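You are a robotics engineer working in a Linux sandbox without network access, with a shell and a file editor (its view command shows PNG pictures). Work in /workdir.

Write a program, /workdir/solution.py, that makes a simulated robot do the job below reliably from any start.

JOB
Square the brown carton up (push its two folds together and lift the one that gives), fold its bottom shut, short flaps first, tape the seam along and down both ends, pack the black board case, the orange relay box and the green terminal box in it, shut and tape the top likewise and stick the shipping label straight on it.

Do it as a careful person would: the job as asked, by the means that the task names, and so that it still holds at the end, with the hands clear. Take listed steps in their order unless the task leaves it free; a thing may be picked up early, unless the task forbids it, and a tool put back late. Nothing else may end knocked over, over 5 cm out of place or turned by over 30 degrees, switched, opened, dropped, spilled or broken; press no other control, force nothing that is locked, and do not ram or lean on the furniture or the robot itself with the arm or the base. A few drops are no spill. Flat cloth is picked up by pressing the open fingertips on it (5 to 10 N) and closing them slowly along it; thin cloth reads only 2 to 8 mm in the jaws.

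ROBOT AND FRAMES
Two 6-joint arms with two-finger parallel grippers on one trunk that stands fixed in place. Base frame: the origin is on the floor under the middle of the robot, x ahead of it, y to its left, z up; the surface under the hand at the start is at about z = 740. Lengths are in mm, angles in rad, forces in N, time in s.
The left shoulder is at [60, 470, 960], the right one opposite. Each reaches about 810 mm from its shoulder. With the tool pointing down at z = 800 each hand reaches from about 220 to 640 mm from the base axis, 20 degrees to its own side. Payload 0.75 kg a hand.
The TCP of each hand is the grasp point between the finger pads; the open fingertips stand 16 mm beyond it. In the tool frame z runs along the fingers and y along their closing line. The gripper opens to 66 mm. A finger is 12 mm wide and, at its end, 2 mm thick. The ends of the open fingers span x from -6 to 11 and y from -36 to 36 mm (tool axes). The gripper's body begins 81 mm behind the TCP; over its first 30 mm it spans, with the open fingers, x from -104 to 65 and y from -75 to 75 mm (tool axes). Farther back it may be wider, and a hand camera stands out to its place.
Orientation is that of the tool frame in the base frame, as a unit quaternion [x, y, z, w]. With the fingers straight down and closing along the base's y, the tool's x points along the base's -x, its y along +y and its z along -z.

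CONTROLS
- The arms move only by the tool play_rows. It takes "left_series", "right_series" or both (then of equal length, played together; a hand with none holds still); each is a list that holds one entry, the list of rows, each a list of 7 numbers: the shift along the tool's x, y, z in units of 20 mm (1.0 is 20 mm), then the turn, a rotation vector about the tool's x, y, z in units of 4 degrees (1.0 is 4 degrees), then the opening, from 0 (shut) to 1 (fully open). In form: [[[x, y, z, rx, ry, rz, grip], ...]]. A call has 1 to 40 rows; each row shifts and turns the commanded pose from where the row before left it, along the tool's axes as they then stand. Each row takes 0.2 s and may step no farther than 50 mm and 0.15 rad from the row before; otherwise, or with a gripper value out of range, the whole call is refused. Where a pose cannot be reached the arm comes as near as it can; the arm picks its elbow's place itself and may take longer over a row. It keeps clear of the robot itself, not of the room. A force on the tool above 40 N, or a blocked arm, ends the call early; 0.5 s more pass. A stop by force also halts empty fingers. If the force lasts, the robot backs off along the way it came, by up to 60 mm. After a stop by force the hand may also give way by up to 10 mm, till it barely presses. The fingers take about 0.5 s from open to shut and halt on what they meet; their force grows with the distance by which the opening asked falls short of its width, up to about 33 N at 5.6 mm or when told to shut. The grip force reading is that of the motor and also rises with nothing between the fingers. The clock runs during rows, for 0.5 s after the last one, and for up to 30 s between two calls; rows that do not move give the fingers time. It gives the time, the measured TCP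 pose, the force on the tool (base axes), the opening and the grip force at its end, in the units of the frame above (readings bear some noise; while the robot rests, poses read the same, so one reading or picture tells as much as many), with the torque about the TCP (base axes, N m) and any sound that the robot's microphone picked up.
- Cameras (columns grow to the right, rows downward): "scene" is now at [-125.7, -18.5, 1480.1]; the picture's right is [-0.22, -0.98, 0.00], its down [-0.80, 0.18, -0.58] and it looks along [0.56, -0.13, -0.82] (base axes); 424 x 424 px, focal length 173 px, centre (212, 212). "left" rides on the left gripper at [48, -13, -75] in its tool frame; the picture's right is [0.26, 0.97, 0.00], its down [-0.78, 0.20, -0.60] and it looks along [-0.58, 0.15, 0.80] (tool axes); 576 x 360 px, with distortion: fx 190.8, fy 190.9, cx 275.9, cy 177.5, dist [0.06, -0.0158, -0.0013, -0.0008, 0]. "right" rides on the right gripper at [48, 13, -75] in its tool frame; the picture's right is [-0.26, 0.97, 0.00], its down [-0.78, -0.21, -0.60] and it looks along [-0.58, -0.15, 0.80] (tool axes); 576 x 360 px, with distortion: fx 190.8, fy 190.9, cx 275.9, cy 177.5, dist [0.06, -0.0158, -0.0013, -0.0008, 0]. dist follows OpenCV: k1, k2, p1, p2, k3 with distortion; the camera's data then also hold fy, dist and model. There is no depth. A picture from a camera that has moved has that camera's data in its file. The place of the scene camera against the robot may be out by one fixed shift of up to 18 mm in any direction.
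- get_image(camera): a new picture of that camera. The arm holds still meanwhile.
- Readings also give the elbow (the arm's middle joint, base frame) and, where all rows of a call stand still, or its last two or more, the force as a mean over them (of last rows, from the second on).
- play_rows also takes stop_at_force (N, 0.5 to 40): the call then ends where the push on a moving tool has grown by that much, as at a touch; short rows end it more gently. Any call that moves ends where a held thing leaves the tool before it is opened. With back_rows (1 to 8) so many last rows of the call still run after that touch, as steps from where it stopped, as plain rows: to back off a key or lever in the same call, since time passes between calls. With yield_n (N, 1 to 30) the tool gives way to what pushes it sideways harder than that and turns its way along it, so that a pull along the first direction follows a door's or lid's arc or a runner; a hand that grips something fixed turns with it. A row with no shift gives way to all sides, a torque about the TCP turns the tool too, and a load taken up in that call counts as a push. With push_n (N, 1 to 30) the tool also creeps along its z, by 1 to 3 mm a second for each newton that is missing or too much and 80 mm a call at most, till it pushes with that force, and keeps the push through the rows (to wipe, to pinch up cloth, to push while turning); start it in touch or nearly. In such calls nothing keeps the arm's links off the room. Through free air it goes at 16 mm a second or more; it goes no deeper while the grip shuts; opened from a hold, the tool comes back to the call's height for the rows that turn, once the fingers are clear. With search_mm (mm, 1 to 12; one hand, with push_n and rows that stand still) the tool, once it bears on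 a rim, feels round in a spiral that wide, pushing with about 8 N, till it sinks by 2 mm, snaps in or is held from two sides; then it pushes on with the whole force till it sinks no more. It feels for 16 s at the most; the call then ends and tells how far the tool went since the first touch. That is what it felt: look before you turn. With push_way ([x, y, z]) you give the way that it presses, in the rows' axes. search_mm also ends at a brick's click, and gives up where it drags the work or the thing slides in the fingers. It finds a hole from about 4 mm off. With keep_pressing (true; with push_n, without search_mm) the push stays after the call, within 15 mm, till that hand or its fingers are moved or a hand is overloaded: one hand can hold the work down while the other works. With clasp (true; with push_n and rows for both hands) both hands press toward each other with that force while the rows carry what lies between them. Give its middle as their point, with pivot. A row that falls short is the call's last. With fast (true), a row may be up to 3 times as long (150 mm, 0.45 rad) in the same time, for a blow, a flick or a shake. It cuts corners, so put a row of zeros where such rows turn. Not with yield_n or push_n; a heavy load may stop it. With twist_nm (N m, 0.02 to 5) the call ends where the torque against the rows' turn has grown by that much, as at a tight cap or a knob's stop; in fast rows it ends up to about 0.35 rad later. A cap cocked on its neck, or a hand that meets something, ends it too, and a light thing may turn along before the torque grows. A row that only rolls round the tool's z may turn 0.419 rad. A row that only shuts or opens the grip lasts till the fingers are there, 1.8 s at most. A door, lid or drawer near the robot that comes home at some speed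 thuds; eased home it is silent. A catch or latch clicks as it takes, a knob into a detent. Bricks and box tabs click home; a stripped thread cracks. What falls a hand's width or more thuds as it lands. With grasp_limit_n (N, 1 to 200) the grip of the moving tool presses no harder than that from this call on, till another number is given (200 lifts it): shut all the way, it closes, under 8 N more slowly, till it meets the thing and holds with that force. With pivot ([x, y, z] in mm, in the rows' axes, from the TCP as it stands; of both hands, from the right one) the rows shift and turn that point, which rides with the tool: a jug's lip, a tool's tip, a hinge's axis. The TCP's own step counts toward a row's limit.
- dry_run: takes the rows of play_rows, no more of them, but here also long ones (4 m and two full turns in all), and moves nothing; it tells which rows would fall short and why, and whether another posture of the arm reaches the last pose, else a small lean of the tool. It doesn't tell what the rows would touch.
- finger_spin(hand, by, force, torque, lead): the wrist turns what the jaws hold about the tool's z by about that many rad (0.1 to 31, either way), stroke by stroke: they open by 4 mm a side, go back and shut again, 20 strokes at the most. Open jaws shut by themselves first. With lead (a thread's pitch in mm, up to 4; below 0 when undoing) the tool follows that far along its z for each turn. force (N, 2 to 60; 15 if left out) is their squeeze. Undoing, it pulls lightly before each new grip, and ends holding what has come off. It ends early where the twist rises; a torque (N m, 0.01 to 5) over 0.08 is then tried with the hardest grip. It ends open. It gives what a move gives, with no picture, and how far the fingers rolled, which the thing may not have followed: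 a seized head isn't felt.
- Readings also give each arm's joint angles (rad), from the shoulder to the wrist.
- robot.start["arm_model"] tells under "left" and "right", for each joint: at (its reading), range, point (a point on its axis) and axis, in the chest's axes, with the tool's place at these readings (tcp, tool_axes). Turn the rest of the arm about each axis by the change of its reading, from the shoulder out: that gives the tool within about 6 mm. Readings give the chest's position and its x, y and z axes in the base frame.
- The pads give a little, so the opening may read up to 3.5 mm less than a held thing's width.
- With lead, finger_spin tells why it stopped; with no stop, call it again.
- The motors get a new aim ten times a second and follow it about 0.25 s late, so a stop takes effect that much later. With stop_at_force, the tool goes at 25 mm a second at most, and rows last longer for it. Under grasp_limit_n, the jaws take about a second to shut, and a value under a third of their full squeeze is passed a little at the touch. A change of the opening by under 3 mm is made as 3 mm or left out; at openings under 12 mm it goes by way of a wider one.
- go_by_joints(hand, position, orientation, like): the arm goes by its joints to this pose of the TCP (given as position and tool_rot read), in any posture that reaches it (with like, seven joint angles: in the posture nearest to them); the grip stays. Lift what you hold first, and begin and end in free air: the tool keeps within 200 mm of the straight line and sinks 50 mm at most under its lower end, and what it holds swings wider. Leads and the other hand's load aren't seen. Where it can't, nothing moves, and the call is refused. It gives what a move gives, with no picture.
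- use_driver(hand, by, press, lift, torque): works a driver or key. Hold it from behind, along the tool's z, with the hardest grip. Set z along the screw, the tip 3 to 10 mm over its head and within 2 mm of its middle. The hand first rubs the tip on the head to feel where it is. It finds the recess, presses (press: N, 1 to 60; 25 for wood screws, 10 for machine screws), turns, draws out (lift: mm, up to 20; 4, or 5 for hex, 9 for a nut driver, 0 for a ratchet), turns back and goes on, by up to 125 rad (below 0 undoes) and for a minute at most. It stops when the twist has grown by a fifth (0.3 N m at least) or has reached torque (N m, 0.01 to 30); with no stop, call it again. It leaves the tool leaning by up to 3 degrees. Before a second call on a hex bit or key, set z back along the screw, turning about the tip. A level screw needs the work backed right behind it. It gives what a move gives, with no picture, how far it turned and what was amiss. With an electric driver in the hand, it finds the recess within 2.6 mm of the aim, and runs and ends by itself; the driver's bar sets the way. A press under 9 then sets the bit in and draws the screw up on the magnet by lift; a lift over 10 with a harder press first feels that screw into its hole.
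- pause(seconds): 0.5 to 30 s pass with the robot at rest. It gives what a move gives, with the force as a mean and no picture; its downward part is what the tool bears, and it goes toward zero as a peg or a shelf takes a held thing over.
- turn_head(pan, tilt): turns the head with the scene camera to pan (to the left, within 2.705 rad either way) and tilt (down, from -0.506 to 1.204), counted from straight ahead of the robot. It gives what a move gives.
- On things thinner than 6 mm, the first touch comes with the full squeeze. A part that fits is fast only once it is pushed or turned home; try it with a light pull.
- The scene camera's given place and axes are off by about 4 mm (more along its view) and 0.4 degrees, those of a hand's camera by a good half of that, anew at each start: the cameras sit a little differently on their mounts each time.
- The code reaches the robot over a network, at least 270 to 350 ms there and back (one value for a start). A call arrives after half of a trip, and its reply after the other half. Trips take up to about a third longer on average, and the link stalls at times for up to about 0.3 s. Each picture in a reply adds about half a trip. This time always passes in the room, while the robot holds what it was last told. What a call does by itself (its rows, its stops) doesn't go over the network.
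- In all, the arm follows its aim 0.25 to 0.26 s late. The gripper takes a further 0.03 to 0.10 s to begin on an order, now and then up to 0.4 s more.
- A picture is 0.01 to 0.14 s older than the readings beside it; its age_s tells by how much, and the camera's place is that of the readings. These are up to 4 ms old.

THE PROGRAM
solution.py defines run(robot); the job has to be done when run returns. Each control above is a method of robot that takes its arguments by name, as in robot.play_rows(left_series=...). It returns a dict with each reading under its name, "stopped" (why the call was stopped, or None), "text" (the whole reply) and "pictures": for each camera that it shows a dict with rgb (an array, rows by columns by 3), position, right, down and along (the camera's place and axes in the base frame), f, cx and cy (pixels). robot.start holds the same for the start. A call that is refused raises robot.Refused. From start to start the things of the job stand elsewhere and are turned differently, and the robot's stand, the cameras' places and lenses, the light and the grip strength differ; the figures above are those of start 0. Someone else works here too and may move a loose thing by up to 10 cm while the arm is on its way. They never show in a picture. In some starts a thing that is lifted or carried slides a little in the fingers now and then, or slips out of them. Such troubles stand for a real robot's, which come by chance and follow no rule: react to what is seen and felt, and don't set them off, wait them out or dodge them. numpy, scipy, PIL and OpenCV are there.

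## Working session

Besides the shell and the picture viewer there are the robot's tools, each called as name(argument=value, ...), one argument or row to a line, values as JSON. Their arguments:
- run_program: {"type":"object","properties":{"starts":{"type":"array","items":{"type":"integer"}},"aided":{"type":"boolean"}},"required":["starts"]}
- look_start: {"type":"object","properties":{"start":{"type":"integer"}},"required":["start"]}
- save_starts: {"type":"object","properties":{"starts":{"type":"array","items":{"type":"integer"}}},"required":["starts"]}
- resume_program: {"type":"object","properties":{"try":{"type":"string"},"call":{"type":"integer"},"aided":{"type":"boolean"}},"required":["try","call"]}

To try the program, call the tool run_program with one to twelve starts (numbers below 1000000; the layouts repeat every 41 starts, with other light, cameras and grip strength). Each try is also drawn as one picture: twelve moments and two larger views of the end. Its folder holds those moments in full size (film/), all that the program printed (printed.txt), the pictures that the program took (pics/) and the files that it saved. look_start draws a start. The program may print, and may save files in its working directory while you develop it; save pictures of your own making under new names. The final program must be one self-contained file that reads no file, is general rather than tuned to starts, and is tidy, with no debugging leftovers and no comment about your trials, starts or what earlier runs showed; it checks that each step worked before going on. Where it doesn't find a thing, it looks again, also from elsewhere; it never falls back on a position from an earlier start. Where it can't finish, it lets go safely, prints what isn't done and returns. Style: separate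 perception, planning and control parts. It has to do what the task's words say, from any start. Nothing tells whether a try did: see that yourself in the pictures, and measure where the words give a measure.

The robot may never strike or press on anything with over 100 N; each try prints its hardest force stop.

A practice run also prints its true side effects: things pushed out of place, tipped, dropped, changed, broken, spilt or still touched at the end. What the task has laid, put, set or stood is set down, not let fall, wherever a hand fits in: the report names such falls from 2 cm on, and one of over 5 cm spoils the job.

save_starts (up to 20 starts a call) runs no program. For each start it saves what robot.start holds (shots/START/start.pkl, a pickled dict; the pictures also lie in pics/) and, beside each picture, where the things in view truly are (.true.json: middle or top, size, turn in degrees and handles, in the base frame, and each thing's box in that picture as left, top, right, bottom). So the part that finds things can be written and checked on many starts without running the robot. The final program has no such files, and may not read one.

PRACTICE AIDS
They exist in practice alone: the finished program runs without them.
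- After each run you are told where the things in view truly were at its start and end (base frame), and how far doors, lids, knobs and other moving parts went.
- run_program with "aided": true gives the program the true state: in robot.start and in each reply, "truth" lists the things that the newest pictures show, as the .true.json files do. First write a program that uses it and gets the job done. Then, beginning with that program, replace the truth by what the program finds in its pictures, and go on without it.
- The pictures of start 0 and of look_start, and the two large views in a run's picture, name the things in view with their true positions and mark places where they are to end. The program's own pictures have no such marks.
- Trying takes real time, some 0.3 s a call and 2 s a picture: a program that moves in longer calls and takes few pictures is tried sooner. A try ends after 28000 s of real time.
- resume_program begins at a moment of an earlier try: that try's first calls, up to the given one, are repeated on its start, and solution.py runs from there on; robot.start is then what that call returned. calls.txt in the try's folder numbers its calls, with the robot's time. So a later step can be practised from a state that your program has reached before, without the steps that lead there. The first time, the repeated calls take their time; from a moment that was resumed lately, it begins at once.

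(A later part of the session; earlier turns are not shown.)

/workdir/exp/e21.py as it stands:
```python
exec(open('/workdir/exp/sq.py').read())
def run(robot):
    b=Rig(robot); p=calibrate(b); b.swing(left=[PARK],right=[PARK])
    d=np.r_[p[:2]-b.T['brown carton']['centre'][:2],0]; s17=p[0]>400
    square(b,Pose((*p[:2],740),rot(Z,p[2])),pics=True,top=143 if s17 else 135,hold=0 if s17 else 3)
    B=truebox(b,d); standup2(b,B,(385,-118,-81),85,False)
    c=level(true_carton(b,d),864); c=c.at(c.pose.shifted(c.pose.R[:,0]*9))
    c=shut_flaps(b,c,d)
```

```bash
cd /workdir && ls && wc -l src/* exp/sq.py exp/e21.py && cat src/geo.py src/carton.py src/control.py
```

```text
__pycache__
cal
exp
lg
mk
pics
runs
shots
solution.py
src
start0
v
    1 src/ORDER
   45 src/base0.py
   43 src/carton.py
  179 src/control.py
  106 src/dev.py
  155 src/geo.py
    2 src/head.py
  175 src/plan.py
   29 src/replay.py
   43 src/see.py
  140 src/vision.py
  133 exp/sq.py
    8 exp/e21.py
 1059 total
import numpy as np
import cv2
from scipy.spatial.transform import Rotation

# ---------------------------------------------------------------- geometry
X, Y, Z = np.eye(3)
HANDS = ("left", "right")


def vec(*v):
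    return np.array(v, float)


def unit(v):
    v = np.asarray(v, float)
    return v / np.linalg.norm(v)


def rot(axis, degrees):
    return Rotation.from_rotvec(unit(axis) * np.radians(degrees)).as_matrix()


def rotvec(R):
    return Rotation.from_matrix(R).as_rotvec()


def from_rotvec(v):
    return Rotation.from_rotvec(v).as_matrix()


def axes(z, x=None, y=None):
    """Right-handed axes with the given z, and x (or y) as near as can be to the one given."""
    z = unit(z)
    if x is not None:
        x = unit(x - z * (x @ z))
        y = np.cross(z, x)
    else:
        y = unit(y - z * (y @ z))
        x = np.cross(y, z)
    return np.column_stack([x, y, z])


class Pose:
    """A place and an orientation; a @ b chains two, a @ points carries points."""

    def __init__(self, p=(0, 0, 0), R=np.eye(3)):
        self.p, self.R = np.array(p, float), np.array(R, float)

    def __matmul__(self, other):
        if isinstance(other, Pose):
            return Pose(self.p + self.R @ other.p, self.R @ other.R)
        return np.asarray(other, float) @ self.R.T + self.p

    def inv(self):
        return Pose(-self.R.T @ self.p, self.R.T)

    def shifted(self, d):
        return Pose(self.p + d, self.R)

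    def backed(self, mm):
        return Pose(self.p - mm * self.R[:, 2], self.R)

    def turned(self, R, about):
        return Pose(about + R @ (self.p - about), R @ self.R)

    def toward(self, other, t):
        return Pose(self.p + t * (other.p - self.p), self.R @ from_rotvec(t * rotvec(self.R.T @ other.R)))

    def gap(self, other):
        """Distance (mm) and angle (degrees) to another pose."""
        return np.linalg.norm(other.p - self.p), np.degrees(np.linalg.norm(rotvec(self.R.T @ other.R)))


def wrap(degrees, period=360):
    return (degrees + period / 2) % period - period / 2


# ---------------------------------------------------------------- arm kinematics
SHOULDER = {"left": vec(60, 470, 960), "right": vec(60, -470, 960)}
SENSE = {"left": -1, "right": 1}
ELBOW_OFFSET, UPPER_ARM, FOREARM, HAND_LENGTH = 59.55, 300.0, 300.0, 199.7
JOINT_LOW = vec(-3.054, -1.815, 0.035, -3.054, -1.833, -3.054)
JOINT_HIGH = vec(3.054, 1.222, 3.107, 3.054, 2.199, 3.054)


def _rz(a):
    c, s = np.cos(a), np.sin(a)
    return np.array([[c, -s, 0], [s, c, 0], [0, 0, 1]])


def _ry(a):
    c, s = np.cos(a), np.sin(a)
    return np.array([[c, 0, s], [0, 1, 0], [-s, 0, c]])


def arm_chain(hand, q):
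    """Elbow, wrist and tool pose at the six joint angles q."""
    s = SENSE[hand]
    R = _rz(s * q[0]) @ _ry(q[1])
    elbow = SHOULDER[hand] + R @ vec(ELBOW_OFFSET, 0, UPPER_ARM)
    R = R @ _ry(q[2])
    wrist = elbow + FOREARM * R[:, 2]
    R = R @ _rz(s * q[3]) @ _ry(q[4]) @ _rz(s * q[5])
    return elbow, wrist, Pose(wrist + HAND_LENGTH * R[:, 2], R)


def tool_pose(hand, q):
    return arm_chain(hand, q)[2]


def joint_torques(hand, q, forces):
    """The torques (N m) that forces (last joint affected, point, vector) put on the joints."""
    s, shoulder = SENSE[hand], SHOULDER[hand]
    elbow, wrist, tool = arm_chain(hand, q)
    across, along = _rz(s * q[0])[:, 1], unit(wrist - elbow)
    pitch = from_rotvec(along * s * q[3]) @ across
    spins = np.array([s * Z, across, across, s * along, pitch, s * tool.R[:, 2]])
    points = np.array([shoulder, shoulder, elbow, wrist, wrist, wrist])
    return sum(1e-3 * (np.cross(at - points, force) * spins).sum(1) * (np.arange(6) <= last) for last, at, force in forces)


def weight_torques(hand, q):
    """The torques that the arm's own weight puts on its joints."""
    elbow, wrist, tool = arm_chain(hand, q)
    return joint_torques(hand, q, [(1, 0.33 * SHOULDER[hand] + 0.67 * elbow, -7.75 * Z),
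                                   (2, 0.38 * elbow + 0.62 * wrist, -7.16 * Z), (4, tool @ vec(-13, 0, -89), -8.44 * Z)])


def solve_arm(hand, pose, near=None):
    """Elbow-up joint angles for a tool pose, the wrist as near as can be to `near`; None if too far."""
    s = SENSE[hand]
    w = pose.p - HAND_LENGTH * pose.R[:, 2] - SHOULDER[hand]
    upper, bend = np.hypot(ELBOW_OFFSET, UPPER_ARM), np.arctan2(ELBOW_OFFSET, UPPER_ARM)
    c = (w @ w - upper ** 2 - FOREARM ** 2) / (2 * upper * FOREARM)
    if abs(c) > 1:
        return None
    knee = np.arccos(c)
    swing = np.arctan2(w[1], w[0])
    lift = np.arctan2(np.hypot(w[0], w[1]), w[2]) - np.arctan2(FOREARM * np.sin(knee), upper + FOREARM * c)
    M = (_rz(swing) @ _ry(lift + knee)).T @ pose.R
    a, b, g = np.arctan2(M[1, 2], M[0, 2]), np.arccos(np.clip(M[2, 2], -1, 1)), np.arctan2(M[2, 1], -M[2, 0])
    near = vec(0, 0, 0, 0, 1, 0) if near is None else near
    options = []
    for wrist in ((a, b, g), (a + np.pi, -b, g + np.pi)):
        q = vec(s * swing, lift - bend, knee + bend, s * wrist[0], wrist[1], s * wrist[2])
        q[[3, 5]] = near[[3, 5]] + wrap(q[[3, 5]] - near[[3, 5]], 2 * np.pi)
        options.append(q)
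    return min(options, key=lambda q: np.abs(q - near)[3:].sum())


def joint_room(q):
    """How far (rad) the nearest joint is from its end, or the elbow from being stretched."""
    if q is None:
        return -1.0
    return min((q - JOINT_LOW).min(), (JOINT_HIGH - q).min(), q[2] - 0.3)
# ---------------------------------------------------------------- the carton
BENCH = 740.0                                  # height of the bench top
LENGTH, WIDTH, HEIGHT, BOARD, FLAP = 220.0, 150.0, 96.0, 3.2, 76.0
SUNK = 3.6                                     # a short flap's crease lies that much below a long flap's
FRONT, RIGHT, BACK, LEFT = range(4)
WALL_AXES = np.column_stack([-X, Z, Y])


class Carton:
    """The carton. Its pose lies in its middle: x to the right wall, y to the back wall, z to the upper flaps.

    angle is that of the front left corner. A flap's angle is 0 when open and 90 when shut."""

    def __init__(self, pose, angle=90.0, upper=(0, 0, 0, 0), lower=(0, 0, 0, 0)):
        self.pose, self.angle = pose, angle
        self.upper, self.lower = np.array(upper, float), np.array(lower, float)

    def at(self, pose):
        return Carton(pose, self.angle, self.upper, self.lower)

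    def wall(self, side):
        """The middle of a wall: x along its creases, y to its upper flap, z inward."""
        middle = WIDTH / 2 * rot(Z, self.angle)[:, 0] if side in (FRONT, BACK) else LENGTH / 2 * X
        heading = 180 * (side // 2) + self.angle * (side % 2)
        return self.pose @ Pose(middle if side in (RIGHT, BACK) else -middle, rot(Z, heading) @ WALL_AXES) @ Pose(-BOARD / 2 * Z)

    def flap(self, side, fold, end=1):
        """The middle of the crease of an upper flap (end 1) or a lower one (-1), with the wall's axes folded along."""
        return self.wall(side) @ Pose(end * (HEIGHT / 2 - SUNK * (side % 2)) * Y, rot(X, end * fold))

    def blocks(self):
        """The twelve panels: wall, upper flap and lower flap of each side."""
        blocks = []
        for side, span in enumerate((LENGTH, WIDTH) * 2):
            blocks.append((self.wall(side), vec(span / 2, HEIGHT / 2 - SUNK * (side % 2), BOARD / 2)))
            for end, folds in ((1, self.upper), (-1, self.lower)):
                blocks.append((self.flap(side, folds[side], end) @ Pose(end * FLAP / 2 * Y), vec(span / 2 - 3, FLAP / 2, BOARD / 2)))
        return blocks


def lying(x, y, yaw, angle=2.0):
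    """The carton on its front wall, whose middle is at x, y; its bottom flaps are the upper ones."""
    return Carton(Pose((x, y, BENCH + BOARD), rot(Z, yaw) @ rot(X, 90)) @ Pose(WIDTH / 2 * rot(Z, angle)[:, 0]), angle)
# ---------------------------------------------------------------- control
OPEN = 66.0                                    # the gripper's widest opening
SAG = np.radians(vec(0, 0.15, 0.125, 0.42, 0.1, 0))         # rad a joint gives per N m of the arm's weight
DRAG = np.radians(vec(0.09, 0.15, 0.35, 0.18, 0.2, 0.22))   # rad a joint trails its aim, by friction
LOAD_DRAG = np.radians(vec(0, 0.088, 0, 0, 0, 0))           # and that much more per N m
GIVE = np.radians(vec(0.75, 0.22, 0.14, 0.55, 0.3, 0))      # rad a joint gives per N m of a push
JOINT_PACE = vec(16, 16, 14, 9, 9, 8)                       # rows per rad


class Trouble(Exception):
    """A step did not work."""


class Arm:
    """One arm: where it truly is, and what must be commanded to bring it to a true pose."""

    def __init__(self, hand, reading):
        self.hand = hand
        self.zero = np.zeros(6)        # true joint angles less the read ones
        self.mount = Pose()            # the hand camera's true pose in the frame given for it
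        self.trim = np.zeros(6)        # learnt rest of the tracking error
        self.heading = np.zeros(6)     # the way each joint last went
        self.push = np.zeros(3)        # the force that the fingertips are to push with
        self.read(reading)
        self.opening = min(OPEN, self.gap)
        self.goal = self.q
        self.aim = Pose(self.pose_read.p + vec(1, 0, 7.5), axes(-Z, x=self.pose_read.R[:, 0]))

    def read(self, reading):
        self.q_read = np.delete(np.array(reading[self.hand + "_joint angles"], float), 2)
        self.pose_read = Pose(reading[self.hand + "_position"],
                              Rotation.from_quat(reading[self.hand + "_tool_rot"]).as_matrix())
        self.gap = reading[self.hand + "_finger_gap"]
        self.force = np.array(reading[self.hand + "_wrist_force"], float)

    def calibrate(self, zero, mount):
        self.goal = self.goal + zero - self.zero
        self.zero, self.mount = zero, mount

    @property
    def q(self):
        return self.q_read + self.zero

    @property
    def pose(self):
        return tool_pose(self.hand, self.q)

    @property
    def target(self):
        return tool_pose(self.hand, self.goal)

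    def command(self, q, push):
        """Take q as the next goal, pushing with that force there, and give the pose to command for it."""
        self.heading = np.clip(self.heading + (q - self.goal) / np.radians(0.15), -1, 1)
        self.goal, self.push = q, push
        torques = weight_torques(self.hand, q)
        lead = (DRAG + LOAD_DRAG * np.abs(torques)) * self.heading - SAG * torques - self.trim
        lead += GIVE * joint_torques(self.hand, q, [(5, self.target @ (12 * Z), push)])
        return tool_pose(self.hand, q - self.zero + lead)

    def learn(self):
        """Take the present miss into the trim, so that the next command makes it good."""
        miss = self.q - self.goal
        large = np.abs(miss) > np.radians(0.07)
        self.trim = np.clip(self.trim + miss * large, -0.06, 0.06)
        self.heading = np.where(large, -np.sign(miss), self.heading)

    def resume(self):
        """After a stop the robot aims where it stands."""
        self.aim, self.goal = self.pose_read, self.q
        self.heading, self.push = np.zeros(6), np.zeros(3)


class Rig:
    """The robot: both arms and the cameras."""

    def __init__(self, robot):
        self.robot = robot
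        self.arms = {hand: Arm(hand, robot.start) for hand in HANDS}
        self.left, self.right = self.arms["left"], self.arms["right"]

    def call(self, name, **arguments):
        reply = getattr(self.robot, name)(**arguments)
        if "left_position" in reply:
            for arm in self.arms.values():
                arm.read(reply)
        return reply

    def play(self, paths, rest=0, ease=True, **options):
        """Run equally long lists of (joint angles, opening, push), a row each. Gives False if stopped on the way."""
        aims = {hand: [(self.arms[hand].command(q, push), opening) for q, opening, push in path]
                for hand, path in paths.items()}
        rows = {hand: [] for hand in paths}
        steps = list(zip(*aims.values()))
        for step in steps:
            gaps = [self.arms[hand].aim.gap(pose) for hand, (pose, _) in zip(aims, step)]
            size = max(max(mm / 48, degrees / 8.2) for mm, degrees in gaps)
            shares = [1 / left for left in range(int(size) + 1, 0, -1)]
            if ease and step is steps[-1] and size > 0.03:
                shares[-1:] = [0.55, 0.67, 1]
            for hand, (pose, opening) in zip(aims, step):
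                arm = self.arms[hand]
                for share in shares:
                    via = arm.aim.toward(pose, share)
                    shift = arm.aim.inv() @ via
                    rows[hand].append(np.r_[shift.p / 20, rotvec(shift.R) / np.radians(4), opening / OPEN].tolist())
                    arm.aim, arm.opening = via, opening
        for hand in rows:
            rows[hand] += [[0.0] * 6 + [self.arms[hand].opening / OPEN]] * rest
        for first in range(0, len(rows[hand]), 40):
            reply = self.call("play_rows", **{hand + "_series": [rows[hand][first:first + 40]] for hand in rows},
                              **options)
            if reply["stopped"] or "short by" in reply["text"]:
                for hand in rows:
                    self.arms[hand].resume()
                return False
        return True

    def move(self, left=None, right=None, pace=20, turn=5, rest=0, **options):
        """Go in straight lines through waypoints, at most pace mm and turn degrees a row.

        A waypoint is a pose, an opening, a force to push with, or a tuple of these; what it leaves out stays."""
        ways = {hand: way if isinstance(way, list) else [way]
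                for hand, way in zip(HANDS, (left, right)) if way is not None}
        now = {hand: (self.arms[hand].goal, self.arms[hand].opening, self.arms[hand].push) for hand in ways}
        paths = {hand: [] for hand in ways}
        for i in range(max(map(len, ways.values()))):
            ends, size = {}, 0
            for hand, way in ways.items():
                q, opening, push = now[hand]
                start = pose = tool_pose(hand, q)
                point = way[min(i, len(way) - 1)]
                for item in point if isinstance(point, tuple) else (point,):
                    if isinstance(item, Pose):
                        pose = item
                    elif np.ndim(item):
                        push = item
                    else:
                        opening = float(np.clip(item, 0, OPEN))
                mm, degrees = start.gap(pose)
                size = max(size, mm / pace, degrees / turn, np.linalg.norm(push - now[hand][2]) / 3)
                ends[hand] = (start, pose, opening, push)
            count = int(size - 1e-3) + 1
            for hand, (start, pose, opening, push) in ends.items():
                q, _, before = now[hand]
                for share in np.arange(1, count + 1) / count:
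                    q = solve_arm(hand, start.toward(pose, share), q)
                    if joint_room(q) < 0:
                        raise Trouble("the %s arm cannot reach %s" % (hand, pose.p.round()))
                    paths[hand].append((q, opening, before + share * (push - before)))
                now[hand] = paths[hand][-1]
        return self.play(paths, rest, **options)

    def swing(self, left=None, right=None, rest=0):
        """Go by the joints through lists of joint angles."""
        paths = {}
        for hand, way in zip(HANDS, (left, right)):
            if way is not None:
                arm, paths[hand] = self.arms[hand], []
                for a, b in zip([arm.goal] + way, way):
                    count = int(np.abs((b - a) * JOINT_PACE).max()) + 1
                    paths[hand] += [(a + (b - a) * k / count, arm.opening, np.zeros(3)) for k in range(1, count + 1)]
        length = max(map(len, paths.values()))
        return self.play({hand: path + path[-1:] * (length - len(path)) for hand, path in paths.items()}, rest)

    def settle(self, *hands, within=1.5):
        """Make good what the soft joints fall short of the goal; only in free air."""
        for _ in range(3):
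            gaps = {hand: self.arms[hand].pose.gap(self.arms[hand].target) for hand in hands}
            off = [self.arms[hand] for hand, (mm, degrees) in gaps.items() if mm > within or degrees > within / 2]
            if not off:
                break
            for arm in off:
                arm.learn()
            self.play({arm.hand: [(arm.goal, arm.opening, arm.push)] for arm in off})

    def look(self, camera):
        picture = self.call("get_image", camera=camera)["pictures"][camera]
        return View(picture, self.arms.get(camera))
```

```bash
cd /workdir && cat src/dev.py src/replay.py exp/sq.py exp/e21.py
```

```text
import json, pickle, os, time, glob
np.set_printoptions(precision=1,suppress=True,linewidth=200)
LOG=open('log.txt','w'); RECF=open('recs.pkl','wb')
def log(*a): print(*a,file=LOG,flush=True)
I_=lambda v:'('+' '.join('%.0f'%x for x in v)+')'
_Rig=Rig
class Rig(_Rig):
    quiet=False
    def __init__(s,robot):
        s.T={}; s.said={}; s.last=robot.start; s.seen=set(); s.note(robot.start); s.tag=''; _Rig.__init__(s,robot)
    @property
    def n(s): return s.robot.n
    def note(s,r):
        for t in r.get('truth') or []: s.T[t['name']]=t
        s.seen={t['name'] for t in r.get('truth') or []}
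    def state(s):
        o=''
        for n in sorted(s.seen):
            t=s.T[n]
            if 'now' in t and n!='brown carton back wall' and (abs(t['now'])>2 or n=='brown carton left wall'): o+=' '+''.join(w[0] for w in n.split()[2:-1]).upper()+('w=%.1f' if 'wall' in n else '=%.0f')%t['now']
        for n in ('brown carton','blue tape gun'):
            if n in s.seen:
                t=s.T[n]; d=' |%s %s y%d t%s'%(n.split()[-1],I_(t['centre']),t['yaw'],t.get('tilt'))
                if s.said.get(n)!=d: o+=d
                s.said[n]=d
        return o
    def call(s,name,**kw):
        r=_Rig.call(s,name,**kw); s.note(r)
        if name=='get_image':
            c=kw['camera']; rec=dict(n=s.n,cam=c,tag=s.tag,pic=r['pictures'][c],truth=r.get('truth'),last={k:v for k,v in s.last.items() if k not in ('pictures','truth','text')})
            if c!='scene': a=s.arms[c]; rec['cal']=(a.zero,a.mount.p,a.mount.R)
            rec['q']={h:a.q for h,a in s.arms.items()}
            pickle.dump(rec,RECF); RECF.flush(); s.tag=''
            if not s.quiet: log('#%d pic'%s.n,c,rec['tag'])
            return r
        s.last=r
        extra=[l for l in r['text'].split('\n') if not l.startswith(('time_s','left_','right_','chest','head','left joints','right joints','stops so far','stopped in'))]
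        o='#%d'%s.n
        for h,a in s.arms.items():
            if h+'_series' in kw or kw.get('hand')==h:
                m=a.pose; o+=' %s%s e%s%.0f F%s'%(h[0].upper(),I_(m.p),I_(m.p-a.target.p),m.gap(a.target)[1],I_(a.force))+(' g%.1f'%a.gap if 0.3<a.gap<65 else '')
        if not s.quiet or extra or r['stopped']: log(o,s.state(),*[e[:200] for e in extra],(r['stopped'] or '')[:70])
        return r
    def pic(s,*cams,tag=''):
        for c in cams: s.tag=tag; v=s.look(c)
        return v
    def travel(s,h,pose,blocks=(),skin=None,margin=25,rest=0):
        a=s.arms[h]; q=pose if isinstance(pose,np.ndarray) else posture(h,pose); o=s.arms['left' if h=='right' else 'right']
        if joint_room(q)<0: raise Trouble('unreachable %s %s %s'%(h,pose.p,q))
        return s.swing(**{h:find_route(h,a.goal,q,hand_points(a.opening) if skin is None else skin,[BENCH_BLOCK,PLATE_BLOCK,*arm_blocks(o.hand,o.goal),*blocks],margin)},rest=rest)
def look_pose(h,eye,target,down): return Pose(eye,axes(np.asarray(target,float)-eye,y=down))@CAMERA[h].inv()
def tip(p,z,x=None,y=None,at=(2,0,16)):
    R=axes(z,x=x,y=y); return Pose(p-R@vec(*at),R)
def carton_true(b):
    """frame inside the front wall (x to right fold, y to top flaps, z inward) and opening angle"""
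    T=b.T; c=vec(*T['brown carton']['centre']); A=[];Bv=[]
    for n,v in (('front bottom flap',-X),('front top flap',X),('back bottom flap',X),('back top flap',-X),('left wall',-Y),('back wall',-Y)):
        n='brown carton '+n
        if n in b.seen: A.append(v); Bv.append(T[n]['axis'])
    R=Rotation.align_vectors(Bv,A)[0].as_matrix()
    return Pose(c+1.6*R[:,2],R),T['brown carton left wall']['now']
def box_true(b):
    F,th=carton_true(b); return Pose(F@vec(75*np.cos(np.radians(th)),0,75*np.sin(np.radians(th))),F.R),th
def gun_true(b,guess):
    from scipy.optimize import least_squares
    t=b.T['blue tape gun']; c=vec(*t['centre']); h=vec(*t['handles'][0])-c
    def f(w):
        R=from_rotvec(w)@guess
        return np.r_[R@vec(-93.7,-16.4,0)-h,(np.degrees(np.arccos(np.clip(R[2,2],-1,1)))-t['tilt'])*1.5,w*.3]
    return Pose(c,from_rotvec(least_squares(f,np.zeros(3)).x)@guess)
PARK=vec(-.1,-.55,1.5,0,1.5,0)
HIGH=[block((200,-1500,600),(1100,600,820)),block((620,-500,700),(900,100,1010))]
def calibrate(b,cache=True):
    key='/workdir/cal/%s.pkl'%'_'.join('%.0f'%x for x in b.robot.start['left_position']+b.robot.start['right_position'])
    if cache and os.path.exists(key):
        p=pickle.load(open(key,'rb'))
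        for h,o in (('left',3),('right',15)): b.arms[h].calibrate(p[o:o+6],small_pose(p[o+6:o+12]))
        return p
    b.quiet=True
    b.swing(left=[PARK],right=[PARK]); flat=find_flat_carton(b.look('scene')); views=[]
    for h in HANDS:
        for q in calibration_postures(h,b.arms[h].goal,Pose((*flat[:2],743.2),rot(Z,flat[2])),HIGH+[PLATE_BLOCK]):
            b.travel(h,q,HIGH,margin=45,rest=1); views.append(b.look(h))
        b.travel(h,PARK,HIGH,margin=45)
    t=time.time(); p,doubt,agree,parts=calibrate_arms(views,flat)
    log('flat',flat,p[:3],b.T.get('brown carton'),agree,time.time()-t)
    for h,o in (('left',3),('right',15)): log(h,np.degrees(p[o:o+6]).round(2).tolist(),p[o+6:o+12].round(2).tolist(),'sd',np.degrees(doubt[o:o+6]).round(2).tolist(),doubt[o+6:o+9]); b.arms[h].calibrate(*parts[h])
    try: pickle.dump(p,open(key,'wb'))
    except OSError as e: log(e)
    b.quiet=False
    return p
def felt(a):
    """force the arm exerts, from the joints' give"""
    J=np.array([joint_torques(a.hand,a.goal,[(5,a.target@(12*Z),e)]) for e in np.eye(3)]).T
    A=GIVE[:,None]*J; w=1/np.array([.1,.2,.2,.3,.3,1])
    return a.push+np.linalg.lstsq(A*w[:,None],(a.goal-a.q)*w,rcond=None)[0]
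def carton_blocks(F,th=90): return Carton(F@Pose((75*np.cos(np.radians(th)),0,75*np.sin(np.radians(th))),rot(X,90)),th).blocks()
def true_carton(b,d,flipped=False,show=True):
    B,th=box_true(b); g=lambda e,ss:[b.T.get('brown carton %s %s flap'%(s,e),{}).get('now',0) for s in ss]
    K=B.shifted(d)@Pose(R=rot(X,90))
    if flipped: ss=('back','right','front','left'); c=Carton(K@Pose(R=rot(X,180)),180-th,g('top',ss),g('bottom',ss))
    else: ss=('front','right','back','left'); c=Carton(K,th,g('bottom',ss),g('top',ss))
    if show: log('carton',c.pose.p,np.degrees(rotvec(c.pose.R)),'%.1f'%c.angle,c.upper,c.lower)
    return c
def level(c,z):
    return c.at(Pose((*c.pose.p[:2],z),axes(Z,x=c.pose.R[:,0])))
import pickle, glob, os, json
class Replay:
    """dev only: records replies; replays the first calls of an earlier try"""
    def __init__(s,robot,run=None,call=0):
        s.robot=robot; s.n=0; s.call=call; s.old=[]; s.out=open('calls.pkl','wb') if robot is not None else open(os.devnull,'wb')
        s.Refused=robot.Refused if robot is not None else RuntimeError
        if run:
            f=open(glob.glob('/workdir/runs/%s*/calls.pkl'%run)[0],'rb')
            try:
                while len(s.old)<=call: s.old.append(pickle.load(f))
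            except EOFError: pass
            s.start=s.old[0][2]
        else: s.start=robot.start
        pickle.dump(('start',{},s.start),s.out); s.out.flush(); s.warned=False
    def __getattr__(s,name):
        def f(**kw):
            if s.n<s.call:
                if s.n+1>=len(s.old): raise SystemExit('end of record')
                n0,k0,r=s.old[s.n+1]
                if n0!=name: raise SystemExit('replay: call %d is %s, was %s'%(s.n+1,name,n0))
                if not s.warned and name=='play_rows':
                    for k in kw:
                        if k.endswith('series') and (k not in k0 or np.shape(kw[k])!=np.shape(k0[k]) or np.abs(np.array(kw[k])-k0[k]).max()>.02): print('replay differs from call',s.n+1); s.warned=True; break
                kw=k0
            elif s.robot is None: raise SystemExit('end of record')
            else: r=getattr(s.robot,name)(**kw)
            s.n+=1; pickle.dump((name,kw,r),s.out); s.out.flush()
            return r
        return f
def square(b,C,shift=40,pics=False,top=143,hold=0):
    """C: frame on the table under the front wall's middle"""
    v=C.R[:,1]; S=C.R[:,0]
    def L(s,z,til=25): return tip(C@vec(s,0,z),rot(v,-til)@-Z,x=-v)
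    def fork(s,z,t=30,g=66):
        R=axes(rot(v,t)@-Z,x=-v); side=1 if R[2,1]<0 else -1
        return Pose(C@vec(s,0,z)-R@vec(2,side*g/2,16),R)
    def P(*c):
        if pics: b.pic(*c)
    b.travel('left',L(-125,70),HIGH[1:]); b.travel('right',fork(280,80),HIGH[1:])
    b.move(left=(L(-122,14),0),right=(fork(272,20),66),pace=12)
    b.move(left=L(-120,3),right=fork(270,9),pace=4); b.settle('left','right')
    b.move(left=L(-112,3),right=fork(260,9),pace=4)
    b.move(left=18*S,right=-18*S)
    def at(th,f,down=0):
        a=np.radians(th); sh=np.interp(th,[15,75],[0,shift]); k=vec(110+150*np.cos(a),3.2+150*np.sin(a)); d=C.R@unit(vec(k[0]+110,0,k[1]))
        back=np.interp(th,[85,110,145],[0,90,160])
        return (L(-112+sh-back-np.interp(th,[30,85],[0,3]),np.interp(th,[20,60,90,120],[3,5,5,30]),np.interp(th,[40,80],[25,38])),f*S*np.interp(th,[75,90],[1,0])),(fork(k[0]+sh,k[1]),-f*d-down*Z)
    for grp in (((8,18,0),),((15,16,0),),((25,12,0),),((35,8,0),(45,6,0),(60,5,0)),((75,5,0),(85,5,3),(95,4,5),(105,4,3),(115,4,2)),[(t,4,1) for t in np.linspace(120,top,4)]):
        w=[at(*g) for g in grp]; b.move(left=[x[0] for x in w],right=[x[1] for x in w],pace=10)
    for k in range(hold): b.call('pause',seconds=5)
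    P('scene')
    b.move(right=[at(t,f)[1] for t,f in zip(np.linspace(top-8,top-56,5),(3,2,1,0,0))],pace=8)
    b.move(left=L(-220,90,38),right=fork(150+shift,190),pace=15)
    P('scene')
def clasp(G,t,gap=0,push=0,op=40):
    """G: x along the clasp, y closing axis, z the side the hands lean to; origin between the contacts"""
    o={}
    for h in HANDS:
        n=-SENSE[h]*G.R[:,0]; R=axes(n*np.cos(np.radians(t))-G.R[:,2]*np.sin(np.radians(t)),x=-G.R[:,2])
        lead=vec(2-6*np.tanh(t/8),0,16)
        o[h]=(Pose(G.p-n*(113.2+gap)-R@lead,R),op,push*n)
    return o
def ways(l): return {h:[x[h] for x in l] for h in HANDS}
def standup(b,B,spot):
    G=B@Pose((0,0,35))
    c=clasp(G,25,35)
    b.move(**{h:(c[h][0].shifted(30*Z),40) for h in HANDS}); b.move(**c); b.settle(*HANDS)
    b.move(**clasp(G,25),pace=6); b.move(**clasp(G,25,0,6))
    end=Pose((*spot[:2],740+124),rot(Z,spot[2])@rot(X,-90))
    def at(u,t,up):
        P=B.toward(end,u); a=np.radians(90*u); P.p[2]=740+up+124*np.sin(a)+78.2*np.cos(a); return clasp(P@Pose((0,0,35)),t,0,6)
    b.move(**at(0,25,12),pace=6)
    for us in ((.1,.2,.3,.4,.5),(.6,.7,.8,.9,1)): b.move(**ways([at(u,25-45*u,12) for u in us]),pace=12); b.pic('scene')
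    b.move(**at(1,-20,0),pace=4)
    G=end@Pose((0,0,35)); b.move(**clasp(G,-20)); b.move(**clasp(G,-20,30),pace=8)
    return end
def truebox(b,d):
    B,th=box_true(b); log('box',B.p+d,np.degrees(rotvec(B.R@rot(Z,90))),th); return B.shifted(d)
def standup2(b,B,spot,th,let=True):
    """B box frame lying; right hand pinches the back bottom flap"""
    a=np.radians(-52); z=vec(np.sin(a),np.cos(a),0); grip=Pose(vec(25+75*np.cos(np.radians(th)),-124+17,75*np.sin(np.radians(th))+1.6)-16*z,axes(z,x=-Y))
    P=B@grip
    end=Pose((*spot[:2],740+124),rot(Z,spot[2])@rot(X,-90))
    def at(u,up):
        Q=B.toward(end,u); a=np.radians(90*u); Q.p[2]=740+up+124*np.sin(a)+78.2*np.cos(a)
        sag=(48*np.cos(a)+75*np.sin(a))/75*(6 if spot[0]==375 else 1)*min(1,up/12)
        return Q@grip.turned(rot(X,-sag),vec(0,-48,76.6))
    pre=P.shifted(-20*B.R[:,1]).backed(20)
    room,path=follow('right',[pre,P]+[at(u,20) for u in np.linspace(0,1,5)]); log(room,path[0])
    b.move(left=b.left.target.shifted(vec(0,80,60)),right=30)
    b.travel('right',path[0],carton_blocks(B@Pose((0,0,-75)),th)+HIGH,margin=30); b.settle('right'); b.pic('right')
    b.move(right=P,pace=8); b.settle('right'); b.move(right=0,rest=3)
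    b.move(right=at(0,20),pace=6)
    for us in ((.1,.2,.3,.4,.5),(.6,.7,.8,.9,1)): b.move(right=[at(u,20) for u in us],pace=12); b.pic('scene')
    b.move(right=[at(1,12),at(1,0)],pace=4)
    if not let: return end
    b.move(right=30,rest=2); b.move(right=b.right.target.shifted(50*Z),pace=10)
    return end
def touch(c,side,fold,r,s,R,M=1.):
    """shut fingertips on the outside of a flap"""
    F=c.flap(side,fold); n=F.R[:,2]; k=R.T@n
    corner=vec(2+6*np.tanh(4*k[0]),2*np.tanh(4*k[1]),16)
    m=M*(0.52 if side%2==0 else 0.35)*np.clip(fold/12,0,1)
    return Pose(F@vec(s,r,-1.6)-R@corner,R),n*m/r*1000
def pinch(c,side,s,lean,depth=17):
    F=c.flap(side,c.upper[side]); z=F.R@vec(-np.sin(np.radians(lean)),-np.cos(np.radians(lean)),0)
    return Pose(F@vec(s,76-depth,0)-16*z,axes(z,x=-Z))
def short_flap(b,c,h,side,s,down=5):
    o='left' if h=='right' else 'right'; n=c.wall(side).R[:,2]; c=Carton(c.pose,90,c.upper)
    R=lambda t:axes(n*np.sin(np.radians(t))-Z*np.cos(np.radians(t)),x=-n)
    P=lambda f,r,t,M=1:touch(c,side,f,r,s,R(t),M)
    b.move(**{h:0}); b.travel(h,P(-22,62,45)[0],c.blocks()+HIGH); b.settle(h)
    for grp in (((0,62,45),(12,62,45),(30,62,45)),((45,60,45),(60,56,44)),((75,52,43),(90,48,42)),((100,46,42),(112,45,42)),((95,48,42,.2),(80,52,42,0),(55,62,42,0))):
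        w=[P(*g) for g in grp]; b.move(**{h:w,o:[-f*vec(1,1,0)-down*Z for _,f in w]},pace=8)
    b.move(**{h:b.arms[h].target.backed(60)})
def long_flaps(b,c,sides,steps):
    def P(h,f,r,t,M=1):
        side=sides[h]; n=c.wall(side).R[:,2]; u=c.pose.R[:,0]; u=u*np.sign(u@(c.pose.p-SHOULDER[h]))
        z=n*np.tan(np.radians(t))+u*np.tan(np.radians(35))-Z
        return touch(c,side,f,r,0,axes(z,y=np.cross(z,-u)),M)
    for h in HANDS: b.move(**{h:0}); b.travel(h,P(h,-20,62,30)[0],c.blocks()+HIGH); b.settle(h)
    for grp in steps: b.move(**{h:[P(h,*g) for g in grp] for h in HANDS},pace=8)
def shut_flaps(b,c,d,z=864,flipped=False):
    tc=lambda:level(true_carton(b,d,flipped),z)
    c=Carton(c.pose,90,c.upper)
    def R(side,t): n=c.wall(side).R[:,2]; return axes(n*np.sin(np.radians(t))-Z*np.cos(np.radians(t)),x=-n)
    H=lambda w:[-f*vec(1,1,0)-4*Z for _,f in w]
    def L(f,r,M=.8):
        P,F=touch(c,LEFT,f,r,76.6,R(LEFT,48),M); return P,F
    b.move(left=50); b.travel('left',L(-22,62)[0],c.blocks()+HIGH); b.settle('left')
    for grp in (((0,62,1),(12,62,1),(30,62,1)),((45,60),(60,58)),((80,52,.7),(97,48,.6))):
        w=[L(*g) for g in grp]; b.move(left=w,right=H(w),pace=8)
    b.move(left=0,right=np.zeros(3),rest=2); b.pic('left')
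    b.move(right=30,rest=1); b.move(right=b.right.target.backed(50)); tc()
    P=lambda f,r,M=.8:touch(c,RIGHT,f,r,np.interp(f,[20,70],[-15,10]),R(RIGHT,45),M)
    b.move(right=0); b.travel('right',P(-22,62)[0],c.blocks()+HIGH); b.settle('right')
    for grp in (((0,62,1),(12,62,1),(30,62,1)),((45,60),(60,58)),((80,52,.7),(97,50,.6))):
        w=[P(*g) for g in grp]; b.move(right=w,left=[f-3*Z for f in H(w)],pace=8)
    b.pic('scene')
    G=c.flap(BACK,0).inv()@b.left.target
    roll=lambda f:(c.flap(BACK,f)@G,-7*Z)
    b.move(left=[roll(f) for f in (10,20,30,38)],turn=3)
    b.move(right=(b.right.target.backed(90),np.zeros(3)),pace=12)
    c=Carton(tc().pose,90,(0,90,38,90)); u=-c.pose.R[:,0]; n=c.wall(FRONT).R[:,2]
    def Fr(f,r,t,M=.8):
        z=n*np.tan(np.radians(t))+u*np.tan(np.radians(40))-Z
        return touch(c,FRONT,f,r,-35,axes(z,y=np.cross(z,-u)),M)
    b.travel('right',Fr(-20,62,25)[0],c.blocks()+HIGH); b.settle('right')
    for grp in (((0,62,25,1),(12,62,25,1),(30,62,25,1)),((45,60,22),(60,58,18)),((75,55,12),(90,52,8))):
        w=[Fr(*g) for g in grp]; b.move(right=w,left=[f-3*Z for f in H(w)],pace=8)
    b.move(right=-15*Z,left=(roll(28)[0],np.zeros(3))); b.pic('scene')
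    b.move(left=30,rest=1); b.move(left=b.left.target.backed(80),pace=12)
    c=Carton(tc().pose,90,(90,90,20,90))
    def Bk(f,M=.8):
        r=np.interp(f,[20,45,70,90],[60,55,48,42.6]); F=c.flap(BACK,f); Rr=R(LEFT,45)
        P=Pose(F@vec(-55,r,-1.6)-34*c.pose.R[:,1]-Rr@vec(8,0,16),Rr)
        return P,F.R[:,2]*M*.52/r*1000*np.clip((f-15)/25,0,1)
    b.move(left=66); b.travel('left',Bk(5)[0].shifted(40*Z),c.blocks()+HIGH,margin=15); b.move(left=Bk(5),pace=10); b.settle('left')
    for grp in ((20,35,50),(65,80,90)):
        w=[Bk(f) for f in grp]; b.move(left=w,right=[-f*vec(1,1,0)*.5-15*Z for _,f in w],pace=8)
    b.move(left=-22*Z,right=-5*Z); b.move(right=(b.right.target.backed(90),np.zeros(3)),pace=12)
    b.pic('scene','right'); return tc()
exec(open('/workdir/exp/sq.py').read())
def run(robot):
    b=Rig(robot); p=calibrate(b); b.swing(left=[PARK],right=[PARK])
    d=np.r_[p[:2]-b.T['brown carton']['centre'][:2],0]; s17=p[0]>400
    square(b,Pose((*p[:2],740),rot(Z,p[2])),pics=True,top=143 if s17 else 135,hold=0 if s17 else 3)
    B=truebox(b,d); standup2(b,B,(385,-118,-81),85,False)
    c=level(true_carton(b,d),864); c=c.at(c.pose.shifted(c.pose.R[:,0]*9))
    c=shut_flaps(b,c,d)
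```

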